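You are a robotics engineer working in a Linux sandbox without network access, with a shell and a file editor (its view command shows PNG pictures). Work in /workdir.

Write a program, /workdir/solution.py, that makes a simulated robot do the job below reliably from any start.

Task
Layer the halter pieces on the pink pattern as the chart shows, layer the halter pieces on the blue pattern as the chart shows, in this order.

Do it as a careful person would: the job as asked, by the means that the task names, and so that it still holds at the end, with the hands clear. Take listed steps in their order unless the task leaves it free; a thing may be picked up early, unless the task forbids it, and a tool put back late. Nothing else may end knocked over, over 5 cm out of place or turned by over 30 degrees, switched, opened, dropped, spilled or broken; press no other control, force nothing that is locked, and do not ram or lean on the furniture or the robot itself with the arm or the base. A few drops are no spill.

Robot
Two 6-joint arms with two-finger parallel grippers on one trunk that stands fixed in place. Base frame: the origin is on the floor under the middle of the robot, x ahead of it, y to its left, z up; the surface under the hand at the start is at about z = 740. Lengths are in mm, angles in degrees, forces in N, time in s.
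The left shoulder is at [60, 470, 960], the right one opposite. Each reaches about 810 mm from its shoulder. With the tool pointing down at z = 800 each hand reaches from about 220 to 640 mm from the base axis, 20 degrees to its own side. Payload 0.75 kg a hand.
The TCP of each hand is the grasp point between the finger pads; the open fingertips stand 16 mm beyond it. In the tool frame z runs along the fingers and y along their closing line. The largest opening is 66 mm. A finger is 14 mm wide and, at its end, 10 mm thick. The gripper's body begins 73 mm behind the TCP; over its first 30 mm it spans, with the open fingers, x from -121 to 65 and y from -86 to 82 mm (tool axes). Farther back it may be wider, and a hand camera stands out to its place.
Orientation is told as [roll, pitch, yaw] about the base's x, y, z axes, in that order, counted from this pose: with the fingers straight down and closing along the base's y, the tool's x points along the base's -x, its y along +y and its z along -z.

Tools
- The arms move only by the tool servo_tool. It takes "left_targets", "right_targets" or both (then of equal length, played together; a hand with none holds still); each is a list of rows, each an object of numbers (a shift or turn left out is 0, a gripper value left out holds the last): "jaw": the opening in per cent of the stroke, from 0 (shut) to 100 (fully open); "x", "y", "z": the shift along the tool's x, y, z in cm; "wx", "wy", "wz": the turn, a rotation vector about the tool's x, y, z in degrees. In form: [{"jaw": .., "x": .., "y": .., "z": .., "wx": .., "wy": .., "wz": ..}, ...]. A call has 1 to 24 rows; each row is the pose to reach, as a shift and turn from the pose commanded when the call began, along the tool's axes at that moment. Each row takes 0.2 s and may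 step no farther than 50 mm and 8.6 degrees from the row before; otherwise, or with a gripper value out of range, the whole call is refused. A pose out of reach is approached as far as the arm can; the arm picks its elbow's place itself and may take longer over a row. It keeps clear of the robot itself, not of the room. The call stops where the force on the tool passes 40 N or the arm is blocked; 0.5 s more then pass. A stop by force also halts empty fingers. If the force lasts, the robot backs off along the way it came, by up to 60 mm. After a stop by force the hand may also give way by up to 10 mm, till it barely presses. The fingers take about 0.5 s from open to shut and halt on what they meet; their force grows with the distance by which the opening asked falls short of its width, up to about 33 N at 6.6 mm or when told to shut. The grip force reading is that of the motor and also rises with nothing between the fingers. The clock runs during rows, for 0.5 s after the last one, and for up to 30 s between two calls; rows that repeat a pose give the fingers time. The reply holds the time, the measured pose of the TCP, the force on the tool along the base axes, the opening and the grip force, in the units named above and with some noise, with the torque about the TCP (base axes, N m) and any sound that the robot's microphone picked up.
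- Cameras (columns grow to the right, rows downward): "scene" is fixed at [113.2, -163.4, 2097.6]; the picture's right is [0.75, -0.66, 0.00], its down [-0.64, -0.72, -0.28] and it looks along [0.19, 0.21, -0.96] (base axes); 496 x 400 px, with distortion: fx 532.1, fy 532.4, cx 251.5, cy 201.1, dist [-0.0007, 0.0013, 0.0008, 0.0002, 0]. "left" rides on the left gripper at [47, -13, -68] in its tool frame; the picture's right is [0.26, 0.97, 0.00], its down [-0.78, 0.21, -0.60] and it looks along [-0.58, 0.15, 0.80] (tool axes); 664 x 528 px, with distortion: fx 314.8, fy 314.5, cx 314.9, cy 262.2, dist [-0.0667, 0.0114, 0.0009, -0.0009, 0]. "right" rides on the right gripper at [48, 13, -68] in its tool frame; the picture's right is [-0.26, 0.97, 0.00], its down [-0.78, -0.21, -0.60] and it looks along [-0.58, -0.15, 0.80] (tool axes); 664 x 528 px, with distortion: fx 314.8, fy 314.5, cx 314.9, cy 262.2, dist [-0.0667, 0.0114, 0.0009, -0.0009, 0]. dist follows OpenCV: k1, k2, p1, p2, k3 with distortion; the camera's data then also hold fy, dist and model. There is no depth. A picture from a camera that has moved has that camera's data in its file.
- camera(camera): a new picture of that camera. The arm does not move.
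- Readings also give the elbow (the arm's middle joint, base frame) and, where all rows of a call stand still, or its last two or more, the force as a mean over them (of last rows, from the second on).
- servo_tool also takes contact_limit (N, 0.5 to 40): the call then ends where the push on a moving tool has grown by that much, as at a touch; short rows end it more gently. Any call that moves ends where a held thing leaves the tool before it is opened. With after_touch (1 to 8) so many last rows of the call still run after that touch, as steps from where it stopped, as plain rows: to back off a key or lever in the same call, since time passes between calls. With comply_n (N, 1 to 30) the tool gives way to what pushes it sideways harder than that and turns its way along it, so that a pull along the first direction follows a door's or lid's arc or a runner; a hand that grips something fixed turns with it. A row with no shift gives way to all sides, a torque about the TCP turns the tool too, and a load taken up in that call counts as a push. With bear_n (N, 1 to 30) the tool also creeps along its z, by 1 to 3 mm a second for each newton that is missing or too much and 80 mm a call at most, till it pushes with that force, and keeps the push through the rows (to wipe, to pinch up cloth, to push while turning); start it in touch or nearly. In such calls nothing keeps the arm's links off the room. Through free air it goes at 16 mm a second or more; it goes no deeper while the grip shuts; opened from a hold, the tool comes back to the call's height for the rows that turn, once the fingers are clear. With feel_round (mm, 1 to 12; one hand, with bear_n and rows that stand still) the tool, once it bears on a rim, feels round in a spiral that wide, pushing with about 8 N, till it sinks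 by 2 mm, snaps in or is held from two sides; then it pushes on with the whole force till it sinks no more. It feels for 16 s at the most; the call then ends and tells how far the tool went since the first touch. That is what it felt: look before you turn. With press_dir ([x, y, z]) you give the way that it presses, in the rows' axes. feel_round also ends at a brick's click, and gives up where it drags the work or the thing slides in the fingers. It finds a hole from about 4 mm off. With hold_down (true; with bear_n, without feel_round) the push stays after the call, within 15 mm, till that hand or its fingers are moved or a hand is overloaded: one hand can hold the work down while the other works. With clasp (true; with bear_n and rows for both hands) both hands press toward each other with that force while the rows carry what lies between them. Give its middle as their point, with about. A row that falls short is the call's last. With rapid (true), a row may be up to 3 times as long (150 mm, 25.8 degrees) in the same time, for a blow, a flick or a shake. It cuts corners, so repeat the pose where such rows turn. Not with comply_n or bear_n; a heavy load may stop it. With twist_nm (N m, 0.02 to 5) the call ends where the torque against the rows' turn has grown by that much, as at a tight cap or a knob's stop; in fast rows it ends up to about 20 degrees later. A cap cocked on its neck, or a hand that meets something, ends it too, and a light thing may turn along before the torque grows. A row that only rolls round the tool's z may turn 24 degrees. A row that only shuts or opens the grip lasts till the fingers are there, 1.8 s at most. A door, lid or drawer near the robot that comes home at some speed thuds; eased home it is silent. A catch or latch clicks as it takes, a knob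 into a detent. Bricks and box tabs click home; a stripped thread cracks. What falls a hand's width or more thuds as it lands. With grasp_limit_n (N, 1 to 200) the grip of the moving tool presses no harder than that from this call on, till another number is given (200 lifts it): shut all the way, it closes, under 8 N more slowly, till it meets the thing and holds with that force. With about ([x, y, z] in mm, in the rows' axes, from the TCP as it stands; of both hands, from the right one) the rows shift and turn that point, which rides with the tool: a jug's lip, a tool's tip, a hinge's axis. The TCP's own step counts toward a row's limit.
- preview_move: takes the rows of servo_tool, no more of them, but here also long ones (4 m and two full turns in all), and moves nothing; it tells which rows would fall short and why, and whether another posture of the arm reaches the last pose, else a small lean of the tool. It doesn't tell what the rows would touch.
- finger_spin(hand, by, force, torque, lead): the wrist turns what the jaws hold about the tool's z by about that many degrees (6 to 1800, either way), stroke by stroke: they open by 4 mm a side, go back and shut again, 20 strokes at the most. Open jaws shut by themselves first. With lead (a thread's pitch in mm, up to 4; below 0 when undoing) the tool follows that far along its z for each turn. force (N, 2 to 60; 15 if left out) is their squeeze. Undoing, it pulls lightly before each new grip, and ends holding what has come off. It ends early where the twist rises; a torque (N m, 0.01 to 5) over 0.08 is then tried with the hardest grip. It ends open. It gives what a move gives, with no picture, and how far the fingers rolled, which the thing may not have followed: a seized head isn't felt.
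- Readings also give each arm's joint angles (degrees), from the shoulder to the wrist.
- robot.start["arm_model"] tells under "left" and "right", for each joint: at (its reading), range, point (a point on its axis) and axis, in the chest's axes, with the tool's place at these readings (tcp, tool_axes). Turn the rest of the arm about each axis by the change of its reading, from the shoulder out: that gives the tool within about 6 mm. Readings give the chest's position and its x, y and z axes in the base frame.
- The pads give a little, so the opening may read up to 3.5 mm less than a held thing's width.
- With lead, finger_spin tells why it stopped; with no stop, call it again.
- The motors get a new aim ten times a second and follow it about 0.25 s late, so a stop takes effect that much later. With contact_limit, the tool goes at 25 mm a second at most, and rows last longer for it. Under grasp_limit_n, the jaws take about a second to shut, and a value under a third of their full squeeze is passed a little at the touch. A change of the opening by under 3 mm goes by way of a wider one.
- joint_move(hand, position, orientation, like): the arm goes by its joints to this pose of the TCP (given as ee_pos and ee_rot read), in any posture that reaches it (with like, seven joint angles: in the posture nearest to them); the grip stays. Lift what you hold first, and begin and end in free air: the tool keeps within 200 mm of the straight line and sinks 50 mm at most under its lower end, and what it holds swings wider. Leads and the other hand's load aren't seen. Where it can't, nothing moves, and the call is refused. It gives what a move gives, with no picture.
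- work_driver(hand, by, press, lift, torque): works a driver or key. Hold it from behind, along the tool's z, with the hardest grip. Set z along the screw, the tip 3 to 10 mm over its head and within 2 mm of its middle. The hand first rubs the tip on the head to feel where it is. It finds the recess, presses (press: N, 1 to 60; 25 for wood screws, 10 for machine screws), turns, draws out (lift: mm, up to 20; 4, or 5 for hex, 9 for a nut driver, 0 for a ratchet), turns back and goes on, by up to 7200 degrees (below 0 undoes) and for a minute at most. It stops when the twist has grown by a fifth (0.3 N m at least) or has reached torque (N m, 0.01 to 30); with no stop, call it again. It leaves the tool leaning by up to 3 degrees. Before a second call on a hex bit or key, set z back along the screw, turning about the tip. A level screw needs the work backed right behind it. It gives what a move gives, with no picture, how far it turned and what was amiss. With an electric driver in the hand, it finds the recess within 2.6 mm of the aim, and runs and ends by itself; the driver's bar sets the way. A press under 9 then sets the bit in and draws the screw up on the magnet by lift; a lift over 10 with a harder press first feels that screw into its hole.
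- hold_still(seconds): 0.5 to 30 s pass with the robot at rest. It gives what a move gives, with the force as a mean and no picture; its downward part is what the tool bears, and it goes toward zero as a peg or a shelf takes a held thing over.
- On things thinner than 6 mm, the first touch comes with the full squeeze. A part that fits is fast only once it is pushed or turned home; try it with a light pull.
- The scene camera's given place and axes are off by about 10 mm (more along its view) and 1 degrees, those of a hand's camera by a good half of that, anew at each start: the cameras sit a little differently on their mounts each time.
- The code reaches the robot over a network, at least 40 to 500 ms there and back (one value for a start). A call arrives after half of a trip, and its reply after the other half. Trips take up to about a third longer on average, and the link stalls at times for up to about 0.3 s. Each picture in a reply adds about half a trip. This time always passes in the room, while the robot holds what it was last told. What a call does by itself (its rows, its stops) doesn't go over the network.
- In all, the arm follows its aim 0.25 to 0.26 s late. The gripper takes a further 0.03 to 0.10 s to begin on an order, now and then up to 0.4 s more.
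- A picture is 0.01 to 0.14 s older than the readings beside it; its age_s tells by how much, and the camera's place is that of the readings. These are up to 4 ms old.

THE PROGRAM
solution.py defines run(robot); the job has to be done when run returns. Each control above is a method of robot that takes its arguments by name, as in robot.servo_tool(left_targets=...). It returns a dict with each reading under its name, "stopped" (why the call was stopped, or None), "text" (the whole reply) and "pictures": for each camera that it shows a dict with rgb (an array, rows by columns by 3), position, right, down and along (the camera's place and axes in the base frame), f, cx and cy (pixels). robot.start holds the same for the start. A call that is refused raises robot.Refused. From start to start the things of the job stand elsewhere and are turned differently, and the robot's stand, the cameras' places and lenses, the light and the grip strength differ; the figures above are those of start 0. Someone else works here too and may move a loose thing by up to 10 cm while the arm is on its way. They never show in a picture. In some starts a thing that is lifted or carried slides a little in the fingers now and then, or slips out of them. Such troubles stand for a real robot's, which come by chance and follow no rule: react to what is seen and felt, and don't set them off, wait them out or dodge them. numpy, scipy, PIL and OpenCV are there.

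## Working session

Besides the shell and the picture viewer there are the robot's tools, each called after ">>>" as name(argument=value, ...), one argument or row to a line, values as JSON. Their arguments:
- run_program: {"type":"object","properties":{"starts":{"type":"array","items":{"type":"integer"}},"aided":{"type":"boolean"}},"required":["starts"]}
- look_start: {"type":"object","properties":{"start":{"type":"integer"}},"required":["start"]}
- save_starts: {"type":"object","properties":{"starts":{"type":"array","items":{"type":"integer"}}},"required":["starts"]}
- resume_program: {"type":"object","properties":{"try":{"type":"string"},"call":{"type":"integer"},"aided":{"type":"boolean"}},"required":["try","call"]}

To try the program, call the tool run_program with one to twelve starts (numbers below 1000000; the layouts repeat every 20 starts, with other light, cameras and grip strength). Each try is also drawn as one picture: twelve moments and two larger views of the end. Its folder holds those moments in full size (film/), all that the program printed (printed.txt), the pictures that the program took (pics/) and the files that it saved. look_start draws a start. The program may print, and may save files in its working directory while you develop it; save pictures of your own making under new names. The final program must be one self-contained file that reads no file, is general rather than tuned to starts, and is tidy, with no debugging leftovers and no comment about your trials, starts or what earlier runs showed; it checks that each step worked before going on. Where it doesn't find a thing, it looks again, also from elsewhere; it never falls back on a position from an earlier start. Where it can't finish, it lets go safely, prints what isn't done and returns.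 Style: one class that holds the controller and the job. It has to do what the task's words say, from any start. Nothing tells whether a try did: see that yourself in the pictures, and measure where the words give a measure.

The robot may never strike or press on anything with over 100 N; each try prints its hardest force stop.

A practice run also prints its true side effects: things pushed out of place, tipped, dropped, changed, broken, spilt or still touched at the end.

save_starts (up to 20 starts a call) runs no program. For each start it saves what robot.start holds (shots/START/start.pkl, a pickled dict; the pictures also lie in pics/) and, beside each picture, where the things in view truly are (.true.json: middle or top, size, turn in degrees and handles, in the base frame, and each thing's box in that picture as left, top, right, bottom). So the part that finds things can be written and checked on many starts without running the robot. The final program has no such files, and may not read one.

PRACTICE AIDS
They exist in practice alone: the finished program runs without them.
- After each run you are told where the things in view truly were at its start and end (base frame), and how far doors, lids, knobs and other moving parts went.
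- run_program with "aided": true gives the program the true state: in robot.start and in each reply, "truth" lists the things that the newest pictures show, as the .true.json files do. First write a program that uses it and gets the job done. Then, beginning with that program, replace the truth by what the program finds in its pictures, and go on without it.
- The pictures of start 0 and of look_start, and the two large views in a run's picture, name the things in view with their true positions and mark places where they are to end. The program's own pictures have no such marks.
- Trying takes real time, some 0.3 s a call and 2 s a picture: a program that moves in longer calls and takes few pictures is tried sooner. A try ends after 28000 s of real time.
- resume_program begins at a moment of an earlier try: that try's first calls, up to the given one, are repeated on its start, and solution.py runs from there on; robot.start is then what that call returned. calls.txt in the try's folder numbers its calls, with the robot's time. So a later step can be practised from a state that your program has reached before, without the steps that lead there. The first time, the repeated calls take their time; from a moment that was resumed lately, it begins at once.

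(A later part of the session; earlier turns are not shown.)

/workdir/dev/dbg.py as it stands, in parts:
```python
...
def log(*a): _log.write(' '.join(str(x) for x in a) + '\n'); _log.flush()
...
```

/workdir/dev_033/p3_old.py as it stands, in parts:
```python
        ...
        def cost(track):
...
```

>>> run_program(
  starts=[40,41,42,43,47,50,52,55,56,59],
)

```text
start 40: the program ran to its end; ended at 619 s after 379 calls; force stops 5, the hardest at 40 N; side effects: none; picture: runs/037_start40/film.png
truly, at the start (base frame, mm): gold piece middle [380.0, 466.0, 750.0]; gold piece middle [555.0, 120.0, 750.0]; mesh piece middle [521.0, 293.0, 750.0]; mesh piece middle [344.0, -226.0, 750.0]; lining piece middle [345.0, 120.0, 750.0]; lining piece middle [521.0, -53.0, 750.0]; triangle cup middle [526.0, 466.0, 763.0]; triangle cup middle [526.0, -226.0, 763.0]; pink pattern middle [362.0, 293.0, 751.0], turned -90.0 degrees; blue pattern middle [362.0, -53.0, 751.0], turned -90.0 degrees; green work board middle [450.0, 120.0, 744.0], turned -90.0 degrees
truly, at the end (base frame, mm): gold piece middle [344.0, 292.0, 754.0]; gold piece middle [344.0, -52.0, 754.0]; mesh piece middle [344.0, 294.0, 756.0]; mesh piece middle [344.0, -55.0, 756.0]; lining piece middle [343.0, 293.0, 757.0]; lining piece middle [344.0, -56.0, 757.0]; triangle cup middle [346.0, 292.0, 771.0]; triangle cup middle [344.0, -52.0, 771.0]; pink pattern middle [362.0, 293.0, 751.0], turned -90.0 degrees; blue pattern middle [362.0, -53.0, 751.0], turned -90.0 degrees; skirt on a hanger middle [598.0, -625.0, 1092.0], turned -178.0 degrees; green work board middle [450.0, 120.0, 744.0], turned -90.0 degrees; blouse on a hanger middle [594.0, -703.0, 1118.0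], turned 178.0 degrees
The pink pattern is layered.
The blue pattern is layered.

start 41: the program ran to its end; ended at 848 s after 554 calls; force stops 5, the hardest at 40 N; side effects: none; picture: runs/037_start41/film.png
truly, at the start (base frame, mm): gold piece middle [330.0, 316.0, 750.0]; gold piece middle [505.0, -30.0, 750.0]; mesh piece middle [471.0, 143.0, 750.0]; mesh piece middle [294.0, -376.0, 750.0]; lining piece middle [295.0, -30.0, 750.0]; lining piece middle [470.0, -203.0, 750.0]; triangle cup middle [476.0, 316.0, 763.0]; triangle cup middle [476.0, -376.0, 763.0]; pink pattern middle [312.0, 143.0, 751.0], turned -90.0 degrees; blue pattern middle [312.0, -203.0, 751.0], turned -90.0 degrees; green work board middle [400.0, -30.0, 744.0], turned -90.0 degrees; black thumb nut middle [715.0, -230.0, 1175.0], turned -90.0 degrees; black thumb nut middle [715.0, -290.0, 1175.0], turned -90.0 degrees; chart middle [754.0, -207.0, 873.0], turned -85.0 degrees
truly, at the end (base frame, mm): gold piece middle [296.0, 141.0, 754.0]; gold piece middle [297.0, -202.0, 754.0]; mesh piece middle [298.0, -211.0, 755.0]; lining piece middle [295.0, 143.0, 757.0]; lining piece middle [295.0, -203.0, 757.0]; triangle cup middle [294.0, 144.0, 771.0]; triangle cup middle [297.0, -202.0, 771.0]; pink pattern middle [312.0, 143.0, 751.0], turned -90.0 degrees; blue pattern middle [312.0, -203.0, 751.0], turned -90.0 degrees; skirt on a hanger middle [548.0, -775.0, 1092.0], turned -178.0 degrees; black thumb nut middle [715.0, -290.0, 1175.0], turned -90.0 degrees
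The pink pattern is layered.
The blue pattern is layered.

start 42: the program ran to its end; ended at 1096 s after 687 calls; force stops 4, the hardest at 40 N; side effects: none; picture: runs/037_start42/film.png
truly, at the start (base frame, mm): gold piece middle [330.0, 466.0, 750.0]; gold piece middle [505.0, 120.0, 750.0]; mesh piece middle [471.0, 293.0, 750.0]; mesh piece middle [294.0, -226.0, 750.0]; lining piece middle [295.0, 120.0, 750.0]; lining piece middle [471.0, -53.0, 750.0]; triangle cup middle [476.0, 466.0, 763.0]; triangle cup middle [476.0, -226.0, 763.0]; pink pattern middle [312.0, 293.0, 751.0], turned -90.0 degrees; blue pattern middle [312.0, -53.0, 751.0], turned -90.0 degrees; green work board middle [400.0, 120.0, 744.0], turned -90.0 degrees
truly, at the end (base frame, mm): gold piece middle [296.0, 294.0, 754.0]; gold piece middle [293.0, -40.0, 758.0]; mesh piece middle [294.0, 292.0, 756.0]; mesh piece middle [295.0, -226.0, 750.0]; lining piece middle [292.0, 292.0, 757.0]; lining piece middle [471.0, -53.0, 750.0]; triangle cup middle [292.0, 295.0, 771.0]; triangle cup middle [476.0, -226.0, 763.0]; pink pattern middle [312.0, 293.0, 751.0], turned -90.0 degrees; blue pattern middle [311.0, -53.0, 751.0], turned -90.0 degrees; skirt on a hanger middle [548.0, -625.0, 1092.0], turned -178.0 degrees; green work board middle [400.0, 120.0, 744.0], turned -90.0 degrees; blouse on a hanger middle [544.0, -703.0, 1118.0], turned 178.0 degrees
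Stopped: the gold piece has moved.
The pink pattern is layered.
Not done on the blue pattern: gold, mesh, lining, cup.

start 43: the program ran to its end; ended at 786 s after 408 calls; force stops 6, the hardest at 40 N; side effects: none; picture: runs/037_start43/film.png
truly, at the start (base frame, mm): gold piece middle [330.0, 316.0, 750.0]; gold piece middle [505.0, -30.0, 750.0]; mesh piece middle [471.0, 143.0, 750.0]; mesh piece middle [294.0, -376.0, 750.0]; lining piece middle [295.0, -30.0, 750.0]; lining piece middle [470.0, -203.0, 750.0]; triangle cup middle [476.0, 316.0, 763.0]; triangle cup middle [476.0, -376.0, 763.0]; pink pattern middle [312.0, 143.0, 751.0], turned -90.0 degrees; blue pattern middle [312.0, -203.0, 751.0], turned -90.0 degrees; green work board middle [400.0, -30.0, 744.0], turned -90.0 degrees; chart middle [716.0, -222.0, 873.0], turned -88.0 degrees
truly, at the end (base frame, mm): gold piece middle [293.0, 143.0, 754.0]; gold piece middle [293.0, -201.0, 754.0]; mesh piece middle [297.0, 146.0, 755.0]; mesh piece middle [295.0, -200.0, 755.0]; lining piece middle [296.0, 144.0, 757.0]; lining piece middle [295.0, -203.0, 757.0]; triangle cup middle [296.0, 139.0, 771.0]; triangle cup middle [295.0, -205.0, 771.0]; pink pattern middle [312.0, 143.0, 751.0], turned -90.0 degrees; blue pattern middle [312.0, -203.0, 751.0], turned -90.0 degrees; skirt on a hanger middle [548.0, -775.0, 1092.0], turned -178.0 degrees; chart middle [716.0, -222.0, 873.0], turned -88.0 degrees
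The pink pattern is layered.
The blue pattern is layered.

start 47: the program ran to its end; ended at 660 s after 386 calls; force stops 4, the hardest at 40 N; side effects: none; picture: runs/037_start47/film.png
truly, at the start (base frame, mm): gold piece middle [330.0, 466.0, 750.0]; gold piece middle [505.0, 120.0, 750.0]; mesh piece middle [471.0, 293.0, 750.0]; mesh piece middle [294.0, -226.0, 750.0]; lining piece middle [295.0, 120.0, 750.0]; lining piece middle [471.0, -53.0, 750.0]; triangle cup middle [476.0, 466.0, 763.0]; triangle cup middle [476.0, -226.0, 763.0]; pink pattern middle [312.0, 293.0, 751.0], turned -90.0 degrees; blue pattern middle [312.0, -53.0, 751.0], turned -90.0 degrees; tension spring middle [715.0, 410.0, 1177.0], turned -90.0 degrees; brass thumb nut middle [715.0, 355.0, 1175.0], turned -90.0 degrees; spool cap middle [715.0, 465.0, 1175.0], turned -90.0 degrees; empty bobbin middle [715.0, 300.0, 1175.0], turned -90.0 degrees; tension disc middle [778.0, 410.0, 1179.0], turned -90.0 degrees; tension disc middle [778.0, 355.0, 1179.0], turned -90.0 degrees
truly, at the end (base frame, mm): gold piece middle [295.0, 288.0, 754.0]; gold piece middle [295.0, -53.0, 754.0]; mesh piece middle [293.0, 293.0, 756.0]; mesh piece middle [297.0, -53.0, 756.0]; lining piece middle [295.0, 292.0, 757.0]; lining piece middle [293.0, -52.0, 757.0]; triangle cup middle [293.0, 291.0, 771.0]; triangle cup middle [299.0, -51.0, 771.0]; pink pattern middle [312.0, 293.0, 751.0], turned -90.0 degrees; blue pattern middle [312.0, -53.0, 751.0], turned -90.0 degrees; skirt on a hanger middle [548.0, -625.0, 1092.0], turned -178.0 degrees; green work board middle [400.0, 120.0, 744.0], turned -90.0 degrees; blouse on a hanger middle [544.0,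 -703.0, 1118.0], turned 178.0 degrees; tension spring middle [715.0, 410.0, 1177.0], turned -90.0 degrees; spool cap middle [715.0, 465.0, 1175.0], turned -90.0 degrees; brass thumb nut middle [715.0, 355.0, 1175.0], turned -90.0 degrees
The pink pattern is layered.
The blue pattern is layered.

start 50: the program ran to its end; ended at 806 s after 469 calls; force stops 5, the hardest at 40 N; side effects: none; picture: runs/037_start50/film.png
truly, at the start (base frame, mm): gold piece middle [330.0, 316.0, 750.0]; gold piece middle [505.0, -30.0, 750.0]; mesh piece middle [471.0, 143.0, 750.0]; mesh piece middle [294.0, -376.0, 750.0]; lining piece middle [295.0, -30.0, 750.0]; lining piece middle [470.0, -203.0, 750.0]; triangle cup middle [476.0, 316.0, 763.0]; triangle cup middle [476.0, -376.0, 763.0]; pink pattern middle [312.0, 143.0, 751.0], turned -90.0 degrees; blue pattern middle [312.0, -203.0, 751.0], turned -90.0 degrees; green work board middle [400.0, -30.0, 744.0], turned -90.0 degrees; black thumb nut middle [715.0, -230.0, 1175.0], turned -90.0 degrees; black thumb nut middle [715.0, -290.0, 1175.0], turned -90.0 degrees
truly, at the end (base frame, mm): gold piece middle [295.0, 141.0, 754.0]; gold piece middle [291.0, -203.0, 754.0]; mesh piece middle [295.0, 147.0, 756.0]; mesh piece middle [295.0, -201.0, 755.0]; lining piece middle [295.0, 147.0, 757.0]; lining piece middle [297.0, -201.0, 757.0]; triangle cup middle [296.0, 142.0, 771.0]; triangle cup middle [293.0, -203.0, 771.0]; pink pattern middle [312.0, 143.0, 751.0], turned -90.0 degrees; blue pattern middle [312.0, -203.0, 751.0], turned -90.0 degrees; skirt on a hanger middle [548.0, -775.0, 1092.0], turned -178.0 degrees; black thumb nut middle [715.0, -290.0, 1175.0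], turned -90.0 degrees
The pink pattern is layered.
The blue pattern is layered.

start 52: the program ran to its end; ended at 796 s after 420 calls; force stops 6, the hardest at 46 N; side effects: none; picture: runs/037_start52/film.png
truly, at the start (base frame, mm): gold piece middle [329.0, 416.0, 750.0]; gold piece middle [505.0, 70.0, 750.0]; mesh piece middle [471.0, 243.0, 750.0]; mesh piece middle [295.0, -276.0, 750.0]; lining piece middle [295.0, 70.0, 750.0]; lining piece middle [471.0, -103.0, 750.0]; triangle cup middle [476.0, 416.0, 763.0]; triangle cup middle [476.0, -276.0, 763.0]; pink pattern middle [312.0, 243.0, 751.0], turned -90.0 degrees; blue pattern middle [312.0, -103.0, 751.0], turned -90.0 degrees; green work board middle [400.0, 70.0, 744.0], turned -90.0 degrees; chart middle [744.0, -36.0, 873.0], turned -89.0 degrees
truly, at the end (base frame, mm): gold piece middle [299.0, 241.0, 754.0]; gold piece middle [299.0, -101.0, 754.0]; mesh piece middle [294.0, 241.0, 756.0]; mesh piece middle [296.0, -104.0, 756.0]; lining piece middle [294.0, 244.0, 757.0]; lining piece middle [294.0, -105.0, 757.0]; triangle cup middle [293.0, 245.0, 771.0]; triangle cup middle [297.0, -103.0, 771.0]; pink pattern middle [312.0, 243.0, 751.0], turned -90.0 degrees; blue pattern middle [312.0, -103.0, 751.0], turned -90.0 degrees; skirt on a hanger middle [548.0, -675.0, 1092.0], turned -178.0 degrees; green work board middle [400.0, 70.0, 744.0], turned -90.0 degrees; blouse on a hanger middle [544.0, -752.0, 1118.0], turned 178.0 degrees
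The pink pattern is layered.
The blue pattern is layered.

start 55: the program ran to its end; ended at 734 s after 388 calls; force stops 3, the hardest at 40 N; side effects: none; picture: runs/037_start55/film.png
truly, at the start (base frame, mm): gold piece middle [379.0, 416.0, 750.0]; gold piece middle [555.0, 70.0, 750.0]; mesh piece middle [521.0, 243.0, 750.0]; mesh piece middle [345.0, -276.0, 750.0]; lining piece middle [345.0, 70.0, 750.0]; lining piece middle [521.0, -103.0, 750.0]; triangle cup middle [526.0, 416.0, 763.0]; triangle cup middle [526.0, -276.0, 763.0]; pink pattern middle [362.0, 243.0, 751.0], turned -90.0 degrees; blue pattern middle [362.0, -103.0, 751.0], turned -90.0 degrees; green work board middle [450.0, 70.0, 744.0], turned -90.0 degrees
truly, at the end (base frame, mm): gold piece middle [346.0, 244.0, 754.0]; gold piece middle [342.0, -104.0, 754.0]; mesh piece middle [345.0, 244.0, 756.0]; mesh piece middle [347.0, -102.0, 756.0]; lining piece middle [343.0, 244.0, 757.0]; lining piece middle [347.0, -101.0, 757.0]; triangle cup middle [343.0, 244.0, 771.0]; triangle cup middle [346.0, -103.0, 771.0]; pink pattern middle [362.0, 243.0, 751.0], turned -90.0 degrees; blue pattern middle [362.0, -103.0, 751.0], turned -90.0 degrees; skirt on a hanger middle [598.0, -675.0, 1092.0], turned -178.0 degrees; green work board middle [450.0, 70.0, 744.0], turned -90.0 degrees
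The pink pattern is layered.
The blue pattern is layered.

start 56: the program ran to its end; ended at 729 s after 475 calls; force stops 5, the hardest at 40 N; side effects: none; picture: runs/037_start56/film.png
truly, at the start (base frame, mm): gold piece middle [280.0, 366.0, 750.0]; gold piece middle [455.0, 20.0, 750.0]; mesh piece middle [421.0, 193.0, 750.0]; mesh piece middle [244.0, -326.0, 750.0]; lining piece middle [245.0, 20.0, 750.0]; lining piece middle [421.0, -153.0, 750.0]; triangle cup middle [426.0, 366.0, 763.0]; triangle cup middle [426.0, -326.0, 763.0]; pink pattern middle [262.0, 193.0, 751.0], turned -90.0 degrees; blue pattern middle [262.0, -153.0, 751.0], turned -90.0 degrees; green work board middle [350.0, 20.0, 744.0], turned -90.0 degrees; black thumb nut middle [665.0, -180.0, 1175.0], turned -90.0 degrees; black thumb nut middle [665.0, -240.0, 1175.0], turned -90.0 degrees; chart middle [721.0, -176.0, 873.0], turned -91.0 degrees; winder bed middle [710.0, 20.0, 1200.0], turned -90.0 degrees; long green board middle [730.0, 20.0, 1174.0], turned -90.0 degrees
truly, at the end (base frame, mm): gold piece middle [240.0, 191.0, 754.0]; gold piece middle [247.0, -153.0, 754.0]; mesh piece middle [244.0, 197.0, 755.0]; mesh piece middle [245.0, -155.0, 756.0]; lining piece middle [245.0, 193.0, 757.0]; lining piece middle [244.0, -153.0, 757.0]; triangle cup middle [245.0, 191.0, 771.0]; triangle cup middle [247.0, -147.0, 771.0]; pink pattern middle [262.0, 193.0, 751.0], turned -90.0 degrees; blue pattern middle [262.0, -153.0, 751.0], turned -90.0 degrees; skirt on a hanger middle [498.0, -725.0, 1092.0], turned -178.0 degrees; black thumb nut middle [665.0, -240.0, 1175.0], turned -90.0 degrees
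The pink pattern is layered.
The blue pattern is layered.

start 59: the program ran to its end; ended at 782 s after 423 calls; force stops 8, the hardest at 40 N; side effects: none; picture: runs/037_start59/film.png
truly, at the start (base frame, mm): gold piece middle [280.0, 366.0, 750.0]; gold piece middle [455.0, 20.0, 750.0]; mesh piece middle [421.0, 193.0, 750.0]; mesh piece middle [244.0, -326.0, 750.0]; lining piece middle [245.0, 20.0, 750.0]; lining piece middle [421.0, -153.0, 750.0]; triangle cup middle [426.0, 366.0, 763.0]; triangle cup middle [426.0, -326.0, 763.0]; pink pattern middle [262.0, 193.0, 751.0], turned -90.0 degrees; blue pattern middle [262.0, -153.0, 751.0], turned -90.0 degrees; green work board middle [350.0, 20.0, 744.0], turned -90.0 degrees; empty bobbin middle [665.0, 200.0, 1175.0], turned -90.0 degrees; brass thumb nut middle [665.0, 255.0, 1175.0], turned -90.0 degrees; spool cap middle [665.0, 365.0, 1175.0], turned -90.0 degrees; black thumb nut middle [665.0, -180.0, 1175.0], turned -90.0 degrees; winder bed middle [710.0, 20.0, 1200.0], turned -90.0 degrees
truly, at the end (base frame, mm): gold piece middle [245.0, 189.0, 754.0]; gold piece middle [244.0, -154.0, 754.0]; mesh piece middle [245.0, 189.0, 756.0]; mesh piece middle [243.0, -157.0, 755.0]; lining piece middle [247.0, 192.0, 757.0]; lining piece middle [245.0, -152.0, 757.0]; triangle cup middle [245.0, 193.0, 771.0]; triangle cup middle [245.0, -155.0, 771.0]; pink pattern middle [262.0, 193.0, 751.0], turned -90.0 degrees; blue pattern middle [262.0, -153.0, 751.0], turned -90.0 degrees; skirt on a hanger middle [498.0, -725.0, 1092.0], turned -178.0 degrees; spool cap middle [665.0, 365.0, 1175.0], turned -90.0 degrees; brass thumb nut middle [665.0, 255.0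, 1175.0], turned -90.0 degrees; black thumb nut middle [665.0, -240.0, 1175.0], turned -90.0 degrees; empty bobbin middle [665.0, 200.0, 1175.0], turned -90.0 degrees
The pink pattern is layered.
The blue pattern is layered.
```

```bash
cd /workdir; cat > dev/sum.sh <<'EOF'
r=$1; shift
for s in "$@"; do echo "== $s"; grep -v "^ see \(pink\|blue\|mesh\|lining\|cup\|glitter\).*fit 0.[89]\|^survey [0-9][0-9] \|steer\|cupheld\|RESULT.* [a-z]* True [0-9]\|^  pinch . \[[^ ]*\] h [^ ]* pitch [^ ]* skew [^ ]* o [^ ]* lands . stops . [^ ]*$" runs/${r}_start$s/log.txt | sed 's/ pitch 0.0 skew -\?0.0//; s/ lands . stops .//; s/ rim [0-9.]*//; s/<run_path>.//; s/ top 0//; s/ corner//; s/ cost.*//; s/ f whole//; s/ gone  / /; s/\], \[/|/g; s/\[\[//; s/\]\]//; s/  */ /g' | cut -c1-130; done
EOF
sh dev/sum.sh 037 40 41 42 43 47 50 52 55 56 59
```

```text
== 40
 tow flip l 0 facing -1 bend 48.0
 see plain l [414.4 497. ] 49.9 fit 0.97 t113 pic 7
 tow home l -1 facing 1 bend -49.9
LIES pink plain -2, -1|0, -1|0, 1 0.72 pic 10
LIES pink mesh -1, -1|1, 3|-1, 1 0.86 pic 21
LIES pink lining -2, -1|0, 3|-3, 1 0.83 pic 31
RESULT pink cup True [ 0.1 -0.3] -0.1 f 0.96 t346
 tow flip l 0 facing -1 bend 0.0
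 see plain l [491.2 115.5] 1.8 fit 0.98 t388 pic 41
 tow home l -1 facing 1 bend -1.9
LIES blue plain -4, 3|-4, -3|6, 4 0.52 pic 44
LIES blue mesh -1, -4|1, 1|1, -2 0.77 pic 54
LIES blue lining -2, -6|-1, 1|-2, -1 0.72 pic 64
RESULT blue cup True [-2.4 1.1] 0.5 f 0.96 t615
== 41
 see pink l [309.2 141.1] 0.0 fit 0.78 t58 pic 2
 tow flip l 0 facing -1 bend 48.0
 there [1.7 6.3] f 0.96 1.00
 there [1.1 7.7] f 0.88 0.93
 pinch l [-5.3] h -0.8 o 2.3 -3.7/2.4 -0.7/2.0 +0.1/2.3
 see plain l [362.1 354.9] 54.5 fit 0.35 gone [43 25 2] t145 pic 9
 UNROLL 0
 see plain l [345.7 361.1] 156.2 fit 0.54 gone [39 1 0] t164 pic 10
 tow shift l 1 facing 1 bend -60.0
 see plain l [326.7 296. ] -18.9 fit 0.88 t215 pic 13
 tow shift l 0 facing 1 bend 24.0
 see plain l [358.7 312.8] 3.0 fit 0.89 t260 pic 16
 tow home l -1 facing 1 bend -3.0
LIES pink plain -6, 6|-8, -2|2, 0 0.68 pic 19
 stroke [42.8 4.9] [ 6.2 -6.4]
LIES pink plain -1, -1|0, -4|4, -1 0.66 pic 20
LIES pink mesh 1, 2|1, 3|-1, 2 0.89 pic 30
LIES pink lining 0, -3|1, 3|-2, 2 0.83 pic 40
RESULT pink cup True [-2.1 2.2] 0.8 f 0.95 t521
 tow flip r 0 facing -1 bend 12.0
 see plain r [393.8 -55.7] 10.6 fit 0.98 t564 pic 50
 tow home r -1 facing 1 bend -10.6
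LIES blue plain 1, 6|-1, -2|6, 1 0.81 pic 53
LIES blue mesh 1, -3|5, 4|0, 0 0.87 pic 63
LIES blue lining -2, 3|5, 14|-6, 13 0.38 pic 80
 stroke [-53.4 -38.7] [ 5.7 -13.2]
LIES blue lining -1, 1|0, 0|1, 0 0.89 pic 81
RESULT blue cup True [0.5 1.2] 0.4 f 0.94 t843
== 42
 tow flip l 0 facing -1 bend 48.0
 pinch l [-8.1] h 0.7 o 1.8 +2.2/1.4 +0.1/1.8
 see plain l [358.3 498.3] 50.3 fit 0.97 t124 pic 8
 tow home l -1 facing 1 bend -50.2
 there [ 2.1 -1.7] f 0.71 0.92
 pinch l [-5.5] h 0.9 o 1.5 +2.2/1.5 +0.7/1.5
LIES pink plain -5, 3|-8, -5|0, -3 0.78 pic 12
 stroke [-55.6 46.4] [7.7 5.4]
LIES pink plain 0, 0|3, 2|-1, 4 0.74 pic 13
LIES pink mesh 0, -5|2, 0|-3, 0 0.88 pic 23
LIES pink lining -2, -1|1, 3|-6, 0 0.73 pic 33
RESULT pink cup True [-4.6 2.4] 0.2 f 0.96 t391
 tow flip l 0 facing -1 bend 0.0
 there [-0.4 4. ] f 0.86 1.00
 there [3.8 7.1] f 0.63 0.88
 pinch l [-7.8] h 1.0 o 2.2 -1.0/2.2 +2.2/1.7 +0.2/2.2
 see plain l [446. 139.1] 4.2 fit 0.90 t455 pic 45
 tow home l -1 facing 1 bend -4.3
LIES blue plain -4, 4|4, -10|16, -2 0.16 pic 48
 stroke [-35.9 -52. ] [-15.6 2.4]
LIES blue plain -13, -2|-4, -10|-3, 15 0.17 pic 49
 stroke [-51. -36.5] [ 3.2 -15.4]
LIES blue plain -11, -2|-2, -13|1, 9 0.17 pic 50
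 stroke [-49.8 39. ] [ 1.7 12.6]
LIES blue plain -12, 5|0, 3|-4, 23 0.17 pic 51
RESULT blue gold False 578
 see plain r [286.3 -19.3] 112.3 fit 0.37 gone [32 5 1] t578 pic 52
 tow shift l 0 facing -1 bend -72.0
 there [-0. -2.4] f 0.13 0.13
 nopinch 47.8
TROUBLE GiveUp: the gold piece has moved
survey 639 [26, 22] [array([0., 0.]), array([0., 0.])] gold1 mesh2 lini1 cup1 pink0 blue0
 see plain r [286. -19.] 112.5 fit 0.37 gone [32 4 1] t639 pic 56
 tow shift l 0 facing -1 bend -72.0
 there [-0.3 -1.2] f 0.06 0.06
 nopinch 47.3
TROUBLE GiveUp: the gold piece has moved
survey 705 [31, 29] [array([0., 0.]), array([0., 0.])] gold1 mesh2 lini1 cup1 pink0 blue0
 see plain r [285.9 -19.2] 112.4 fit 0.37 gone [32 5 1] t705 pic 60
 tow shift l 0 facing -1 bend -72.0
 there [-0.2 -2.4] f 0.14 0.14
 nopinch 47.5
TROUBLE GiveUp: the gold piece has moved
survey 770 [36, 36] [array([0., 0.]), array([0., 0.])] gold1 mesh2 lini1 cup1 pink0 blue0
 see plain r [286. -19.2] 112.4 fit 0.36 gone [32 5 1] t770 pic 64
 tow shift l 0 facing -1 bend -72.0
 there [0. 0.] f 0.00 0.00
 nopinch 47.1
TROUBLE GiveUp: the gold piece has moved
survey 835 [41, 43] [array([0., 0.]), array([0., 0.])] gold1 mesh2 lini1 cup1 pink0 blue0
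 see plain r [286.1 -19.1] 112.4 fit 0.39 gone [32 5 1] t835 pic 68
 tow shift l 0 facing -1 bend -72.0
 there [0. 0.] f 0.00 0.00
 nopinch 47.4
TROUBLE GiveUp: the gold piece has moved
survey 899 [46, 50] [array([0., 0.]), array([0., 0.])] gold1 mesh2 lini1 cup1 pink0 blue0
 see plain r [286. -19.2] 112.3 fit 0.37 gone [32 5 1] t899 pic 72
 tow shift l 0 facing -1 bend -72.0
 there [-0. -0.] f 0.00 0.00
 nopinch 47.5
TROUBLE GiveUp: the gold piece has moved
survey 963 [51, 57] [array([0., 0.]), array([0., 0.])] gold1 mesh2 lini1 cup1 pink0 blue0
 see plain r [286.2 -19.1] 112.5 fit 0.38 gone [32 4 1] t963 pic 76
 tow shift l 0 facing -1 bend -72.0
 there [-0. -0.] f 0.00 0.00
 nopinch 47.6
TROUBLE GiveUp: the gold piece has moved
survey 1024 [56, 64] [array([0., 0.]), array([0., 0.])] gold1 mesh2 lini1 cup1 pink0 blue0
 see plain r [286.1 -19.3] 112.6 fit 0.38 gone [32 4 1] t1024 pic 80
 tow shift l 0 facing -1 bend -72.0
 there [-0.2 -0.7] f 0.25 0.27
 nopinch 47.5
TROUBLE GiveUp: the gold piece has moved
survey 1091 [61, 71] [array([0., 0.]), array([0., 0.])] gold1 mesh2 lini1 cup1 pink0 blue0
== 43
 see pink l [310.1 138.5] 0.0 fit 0.78 t70 pic 2
 tow flip l 0 facing -1 bend 48.0
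 see plain l [359.1 341.7] 49.2 fit 0.97 t133 pic 7
 tow home l -1 facing 1 bend -49.2
LIES pink plain -5, -8|-1, -5|-7, -2 0.73 pic 10
 stroke [43.7 -7.1] [5.3 7.9]
LIES pink plain -3, 0|-1, -2|0, 1 0.72 pic 11
LIES pink mesh 2, 2|3, 4|2, 2 0.91 pic 21
LIES pink lining 3, -1|3, 3|-1, 1 0.72 pic 31
RESULT pink cup True [ 0.2 -3.8] -0.5 f 0.96 t444
 tow flip r 0 facing -1 bend 12.0
 there [-0.8 3.6] f 0.98 1.00
 pinch r [-5.3] h 0.6 o 1.9 -1.9/1.3 -0.3/1.9
 see plain r [397.8 -64. ] 15.1 fit 0.98 t512 pic 42
 tow home r -1 facing 1 bend -15.2
LIES blue plain -3, 5|-4, 0|2, 3 0.65 pic 45
LIES blue mesh 0, 4|1, 5|0, 2 0.88 pic 55
LIES blue lining 0, 2|-2, 0|2, -2 0.87 pic 65
RESULT blue cup True [-0.8 -1.7] 0.1 f 0.96 t780
== 47
 tow flip l 0 facing -1 bend 48.0
 see plain l [361.3 489.5] 50.0 fit 0.97 t118 pic 7
 tow home l -1 facing 1 bend -50.0
LIES pink plain -1, -5|0, -5|1, -3 0.88 pic 10
LIES pink mesh -3, -1|0, 3|-3, 1 0.87 pic 20
LIES pink lining -1, -3|0, 3|-2, -1 0.78 pic 31
RESULT pink cup True [-3.1 -1.5] 0.9 f 0.95 t359
 tow flip l 0 facing -1 bend 0.0
 see plain l [429.5 123.5] -0.3 fit 0.94 t401 pic 41
 tow home l -1 facing 1 bend 0.3
LIES blue plain -1, 0|0, -1|1, 2 0.69 pic 44
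LIES blue mesh 1, -1|1, 2|0, 1 0.84 pic 54
LIES blue lining -3, -6|3, 4|-6, 1 0.77 pic 64
RESULT blue cup True [2.6 1.8] -0.5 f 0.95 t656
== 50
 tow flip l 0 facing -1 bend 48.0
 see plain l [354.1 353.1] 49.8 fit 0.97 t125 pic 7
 tow home l -1 facing 1 bend -49.7
 there [1.2 5.5] f 0.91 1.00
 pinch l [-5.4] h -0.3 o 1.2 -2.4/1.0 +1.0/1.5 -0.7/1.2
LIES pink plain -1, -4|2, -2|-1, 1 0.72 pic 12
LIES pink mesh -1, 4|0, 4|1, 3 0.94 pic 22
LIES pink lining 0, 5|-1, 4|2, 0 0.82 pic 32
RESULT pink cup True [ 0.2 -0.8] 0.3 f 0.94 t423
 tow flip r 0 facing -1 bend 12.0
 pinch r [-4.4] h -0.2 o 1.8 -0.3/2.1 -2.8/1.8 -0.2/1.8
 see plain r [387.9 -60.5] 13.0 fit 0.91 t511 pic 44
 tow home r -1 facing 1 bend -13.0
LIES blue plain -6, 0|-5, -3|-1, 1 0.62 pic 47
LIES blue mesh -1, 0|1, 3|-1, 0 0.82 pic 57
LIES blue lining -3, -9|0, 2|-1, -1 0.70 pic 67
 stroke [45.8 -7.4] [3.3 9.3]
LIES blue lining 2, 6|-2, 1|7, -1 0.64 pic 68
RESULT blue cup True [-3.9 0.1] 0.3 f 0.95 t801
== 52
 tow flip l 0 facing -1 bend 48.0
 see plain l [359.4 438.9] 47.3 fit 0.98 t134 pic 7
 tow home l -1 facing 1 bend -47.3
 GRIPSTOP stopped in row 1 (left hand): the force on the tool passed its limit at 46 N (the readings are from after the stop); the
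LIES pink plain 4, -4|6, -3|4, 0 0.84 pic 10
LIES pink mesh -1, -10|2, -4|-2, -5 0.86 pic 20
 stroke [47.7 -9.3] [ 1.3 10.4]
LIES pink mesh 1, 4|-4, -4|5, -5 0.94 pic 21
LIES pink lining -2, -1|-1, 3|-2, 2 0.78 pic 31
RESULT pink cup True [-2.7 2.1] 0.4 f 0.95 t432
 tow flip l 0 facing -1 bend 0.0
 see plain l [438.2 64.1] -4.6 fit 0.96 t482 pic 41
 tow home l -1 facing 1 bend 4.5
LIES blue plain -5, 6|-10, -7|5, -4 0.70 pic 44
 stroke [-56.7 45.4] [9.7 7. ]
LIES blue plain 2, 6|1, -1|8, 2 0.69 pic 45
LIES blue mesh 1, -4|1, 0|1, -3 0.81 pic 55
LIES blue lining 1, -3|0, 0|0, -3 0.85 pic 65
RESULT blue cup True [ 0.7 -0.4] -0.3 f 0.95 t790
== 55
 tow flip l 0 facing -1 bend 48.0
 see plain l [405.1 444.3] 46.9 fit 0.98 t128 pic 7
 tow home l -1 facing 1 bend -47.0
LIES pink plain 0, 0|4, 2|0, 4 0.74 pic 10
LIES pink mesh 0, 1|0, 2|0, 0 0.84 pic 20
LIES pink lining 0, 0|-1, 3|-2, 1 0.79 pic 30
RESULT pink cup True [-3.4 0.9] -1.6 f 0.95 t392
 tow flip l 0 facing -1 bend 12.0
 pinch l [-5.1] h 0.3 o 1.9 -1.9/1.9 -0.2/1.9
 see plain l [467.1 51.7] 11.1 fit 0.93 t462 pic 41
 tow home l -1 facing 1 bend -11.1
LIES blue plain -6, 4|-7, -5|3, -1 0.61 pic 44
LIES blue mesh 2, 1|2, 3|2, -2 0.74 pic 54
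LIES blue lining 1, 3|1, 2|2, -1 0.83 pic 63
RESULT blue cup True [-0.2 -0.4] -0.4 f 0.96 t728
== 56
 see pink l [257.9 192.4] 0.1 fit 0.69 gone [0 0 0] t58 pic 2
 tow shift l 1 facing 1 bend 0.0
 tow flip l 0 facing -1 bend 84.0
 see plain l [284.9 365.8] 85.7 fit 0.91 t162 pic 10
 tow home l -1 facing 1 bend -85.6
 there [-0.8 6.9] f 0.94 1.00
 there [ 1.6 16.7] f 0.94 1.00
 pinch l [-10.9] h 0.2 o 2.0 +2.4/1.8 -1.9/1.1 +3.3/2.0
LIES pink plain -6, -2|-3, -2|-3, 2 0.63 pic 15
LIES pink mesh -1, 0|1, 7|-4, 5 0.85 pic 22
LIES pink lining 0, 3|-2, -1|-1, -2 0.79 pic 29
RESULT pink cup True [-1.5 -1.4] -0.4 f 0.95 t402
 tow flip r 0 facing -1 bend -36.0
 there [-2.8 16.1] f 0.94 1.00
 there [-0.1 8. ] f 0.15 0.50
 pinch r [-6.6] h 0.9 o 1.2 -2.8/2.0 -1.6/2.3 -1.8/1.5
 see plain l [456. 8.4] -47.8 fit 0.94 t470 pic 41
 tow home r -1 facing 1 bend 47.8
LIES blue plain -4, 13|-10, -5|7, 0 0.71 pic 44
 stroke [45.7 9.9] [ 3.5 -12.9]
LIES blue plain 1, 6|-2, -4|9, -2 0.69 pic 45
LIES blue mesh 0, -3|-2, -3|2, -4 0.81 pic 52
LIES blue lining 0, -3|0, 1|-1, 0 0.85 pic 59
RESULT blue cup True [1. 5.3] -3.0 f 0.95 t726
== 59
 tow shift l 1 facing 1 bend 0.0
 there [-0.7 0.4] f 0.67 0.89
 pinch l [-6.1] h 0.9 o 1.6 +2.3/1.8 +1.5/1.6
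 see glitter l [292.6 313.8] 176.6 fit 0.48 gone [ 2 37 3] t140 pic 8
 tow flip l 0 facing -1 bend 72.0
 see plain l [307.7 382. ] 71.3 fit 0.72 t189 pic 11
 tow shift l 1 facing 1 bend -12.0
 see plain l [297.8 384.8] 56.9 fit 0.93 t241 pic 14
 tow home l -1 facing 1 bend -56.7
LIES pink plain -1, -3|0, -7|2, -4 0.78 pic 17
LIES pink mesh 1, -4|1, -3|1, -4 0.93 pic 23
LIES pink lining 3, -1|1, -1|2, -4 0.64 pic 31
RESULT pink cup True [-0.3 -0.2] -0.7 f 0.94 t474
 tow flip r 0 facing -1 bend -36.0
 see plain l [454.6 1.5] -38.3 fit 0.94 t524 pic 41
 tow home r -1 facing 1 bend 38.2
LIES blue plain -3, 3|-4, -5|3, -1 0.61 pic 44
LIES blue mesh -1, 1|-6, -4|2, -8 0.72 pic 50
LIES blue lining -1, 1|1, 1|-1, 0 0.83 pic 56
RESULT blue cup True [-0.5 -2.2] 1.3 f 0.88 t777
```

```bash
cd /workdir && ls && ls dev && wc -l dev/p1.py dev/p2.py dev/p3.py && cp -r dev dev_037 && cat dev/mk.sh && cat dev/sum.sh
```

```text
dev
dev_032
dev_033
pics
runs
shots
solution.py
start0
tmp
aim.py
core.py
crop.py
dbg.py
e1.py
e10.py
e11.py
e12.py
e13.py
e14.py
e15.py
e16.py
e17.py
e18.py
e19.py
e2.py
e20.py
e21.py
e22.py
e23.py
e24.py
e25.py
e26.py
e3.py
e34.py
e36.py
e4.py
e5.py
e6.py
e7.py
e8.py
e9.py
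ed.py
fake.py
final.py
kin0.py
lg.sh
lib0.py
mk.sh
mont.py
p1.py
p1_v2.py
p2.py
p2_v2.py
p3.py
p3_old.py
p3_v2.py
show.sh
sim
sum.sh
tab.py
top.py
vis0.py
wlib.py
xlib.py
ylib.py
  571 dev/p1.py
  234 dev/p2.py
  548 dev/p3.py
 1353 total
cd /workdir; cat dev/p1.py dev/p2.py dev/p3.py > dev/final.py
if [ "$1" = final ]; then cp dev/final.py solution.py; else cat dev/final.py dev/dbg.py $1 > solution.py; fi
r=$1; shift
for s in "$@"; do echo "== $s"; grep -v "^ see \(pink\|blue\|mesh\|lining\|cup\|glitter\).*fit 0.[89]\|^survey [0-9][0-9] \|steer\|cupheld\|RESULT.* [a-z]* True [0-9]\|^  pinch . \[[^ ]*\] h [^ ]* pitch [^ ]* skew [^ ]* o [^ ]* lands . stops . [^ ]*$" runs/${r}_start$s/log.txt | sed 's/ pitch 0.0 skew -\?0.0//; s/ lands . stops .//; s/ rim [0-9.]*//; s/<run_path>.//; s/ top 0//; s/ corner//; s/ cost.*//; s/ f whole//; s/ gone  / /; s/\], \[/|/g; s/\[\[//; s/\]\]//; s/  */ /g' | cut -c1-130; done
```

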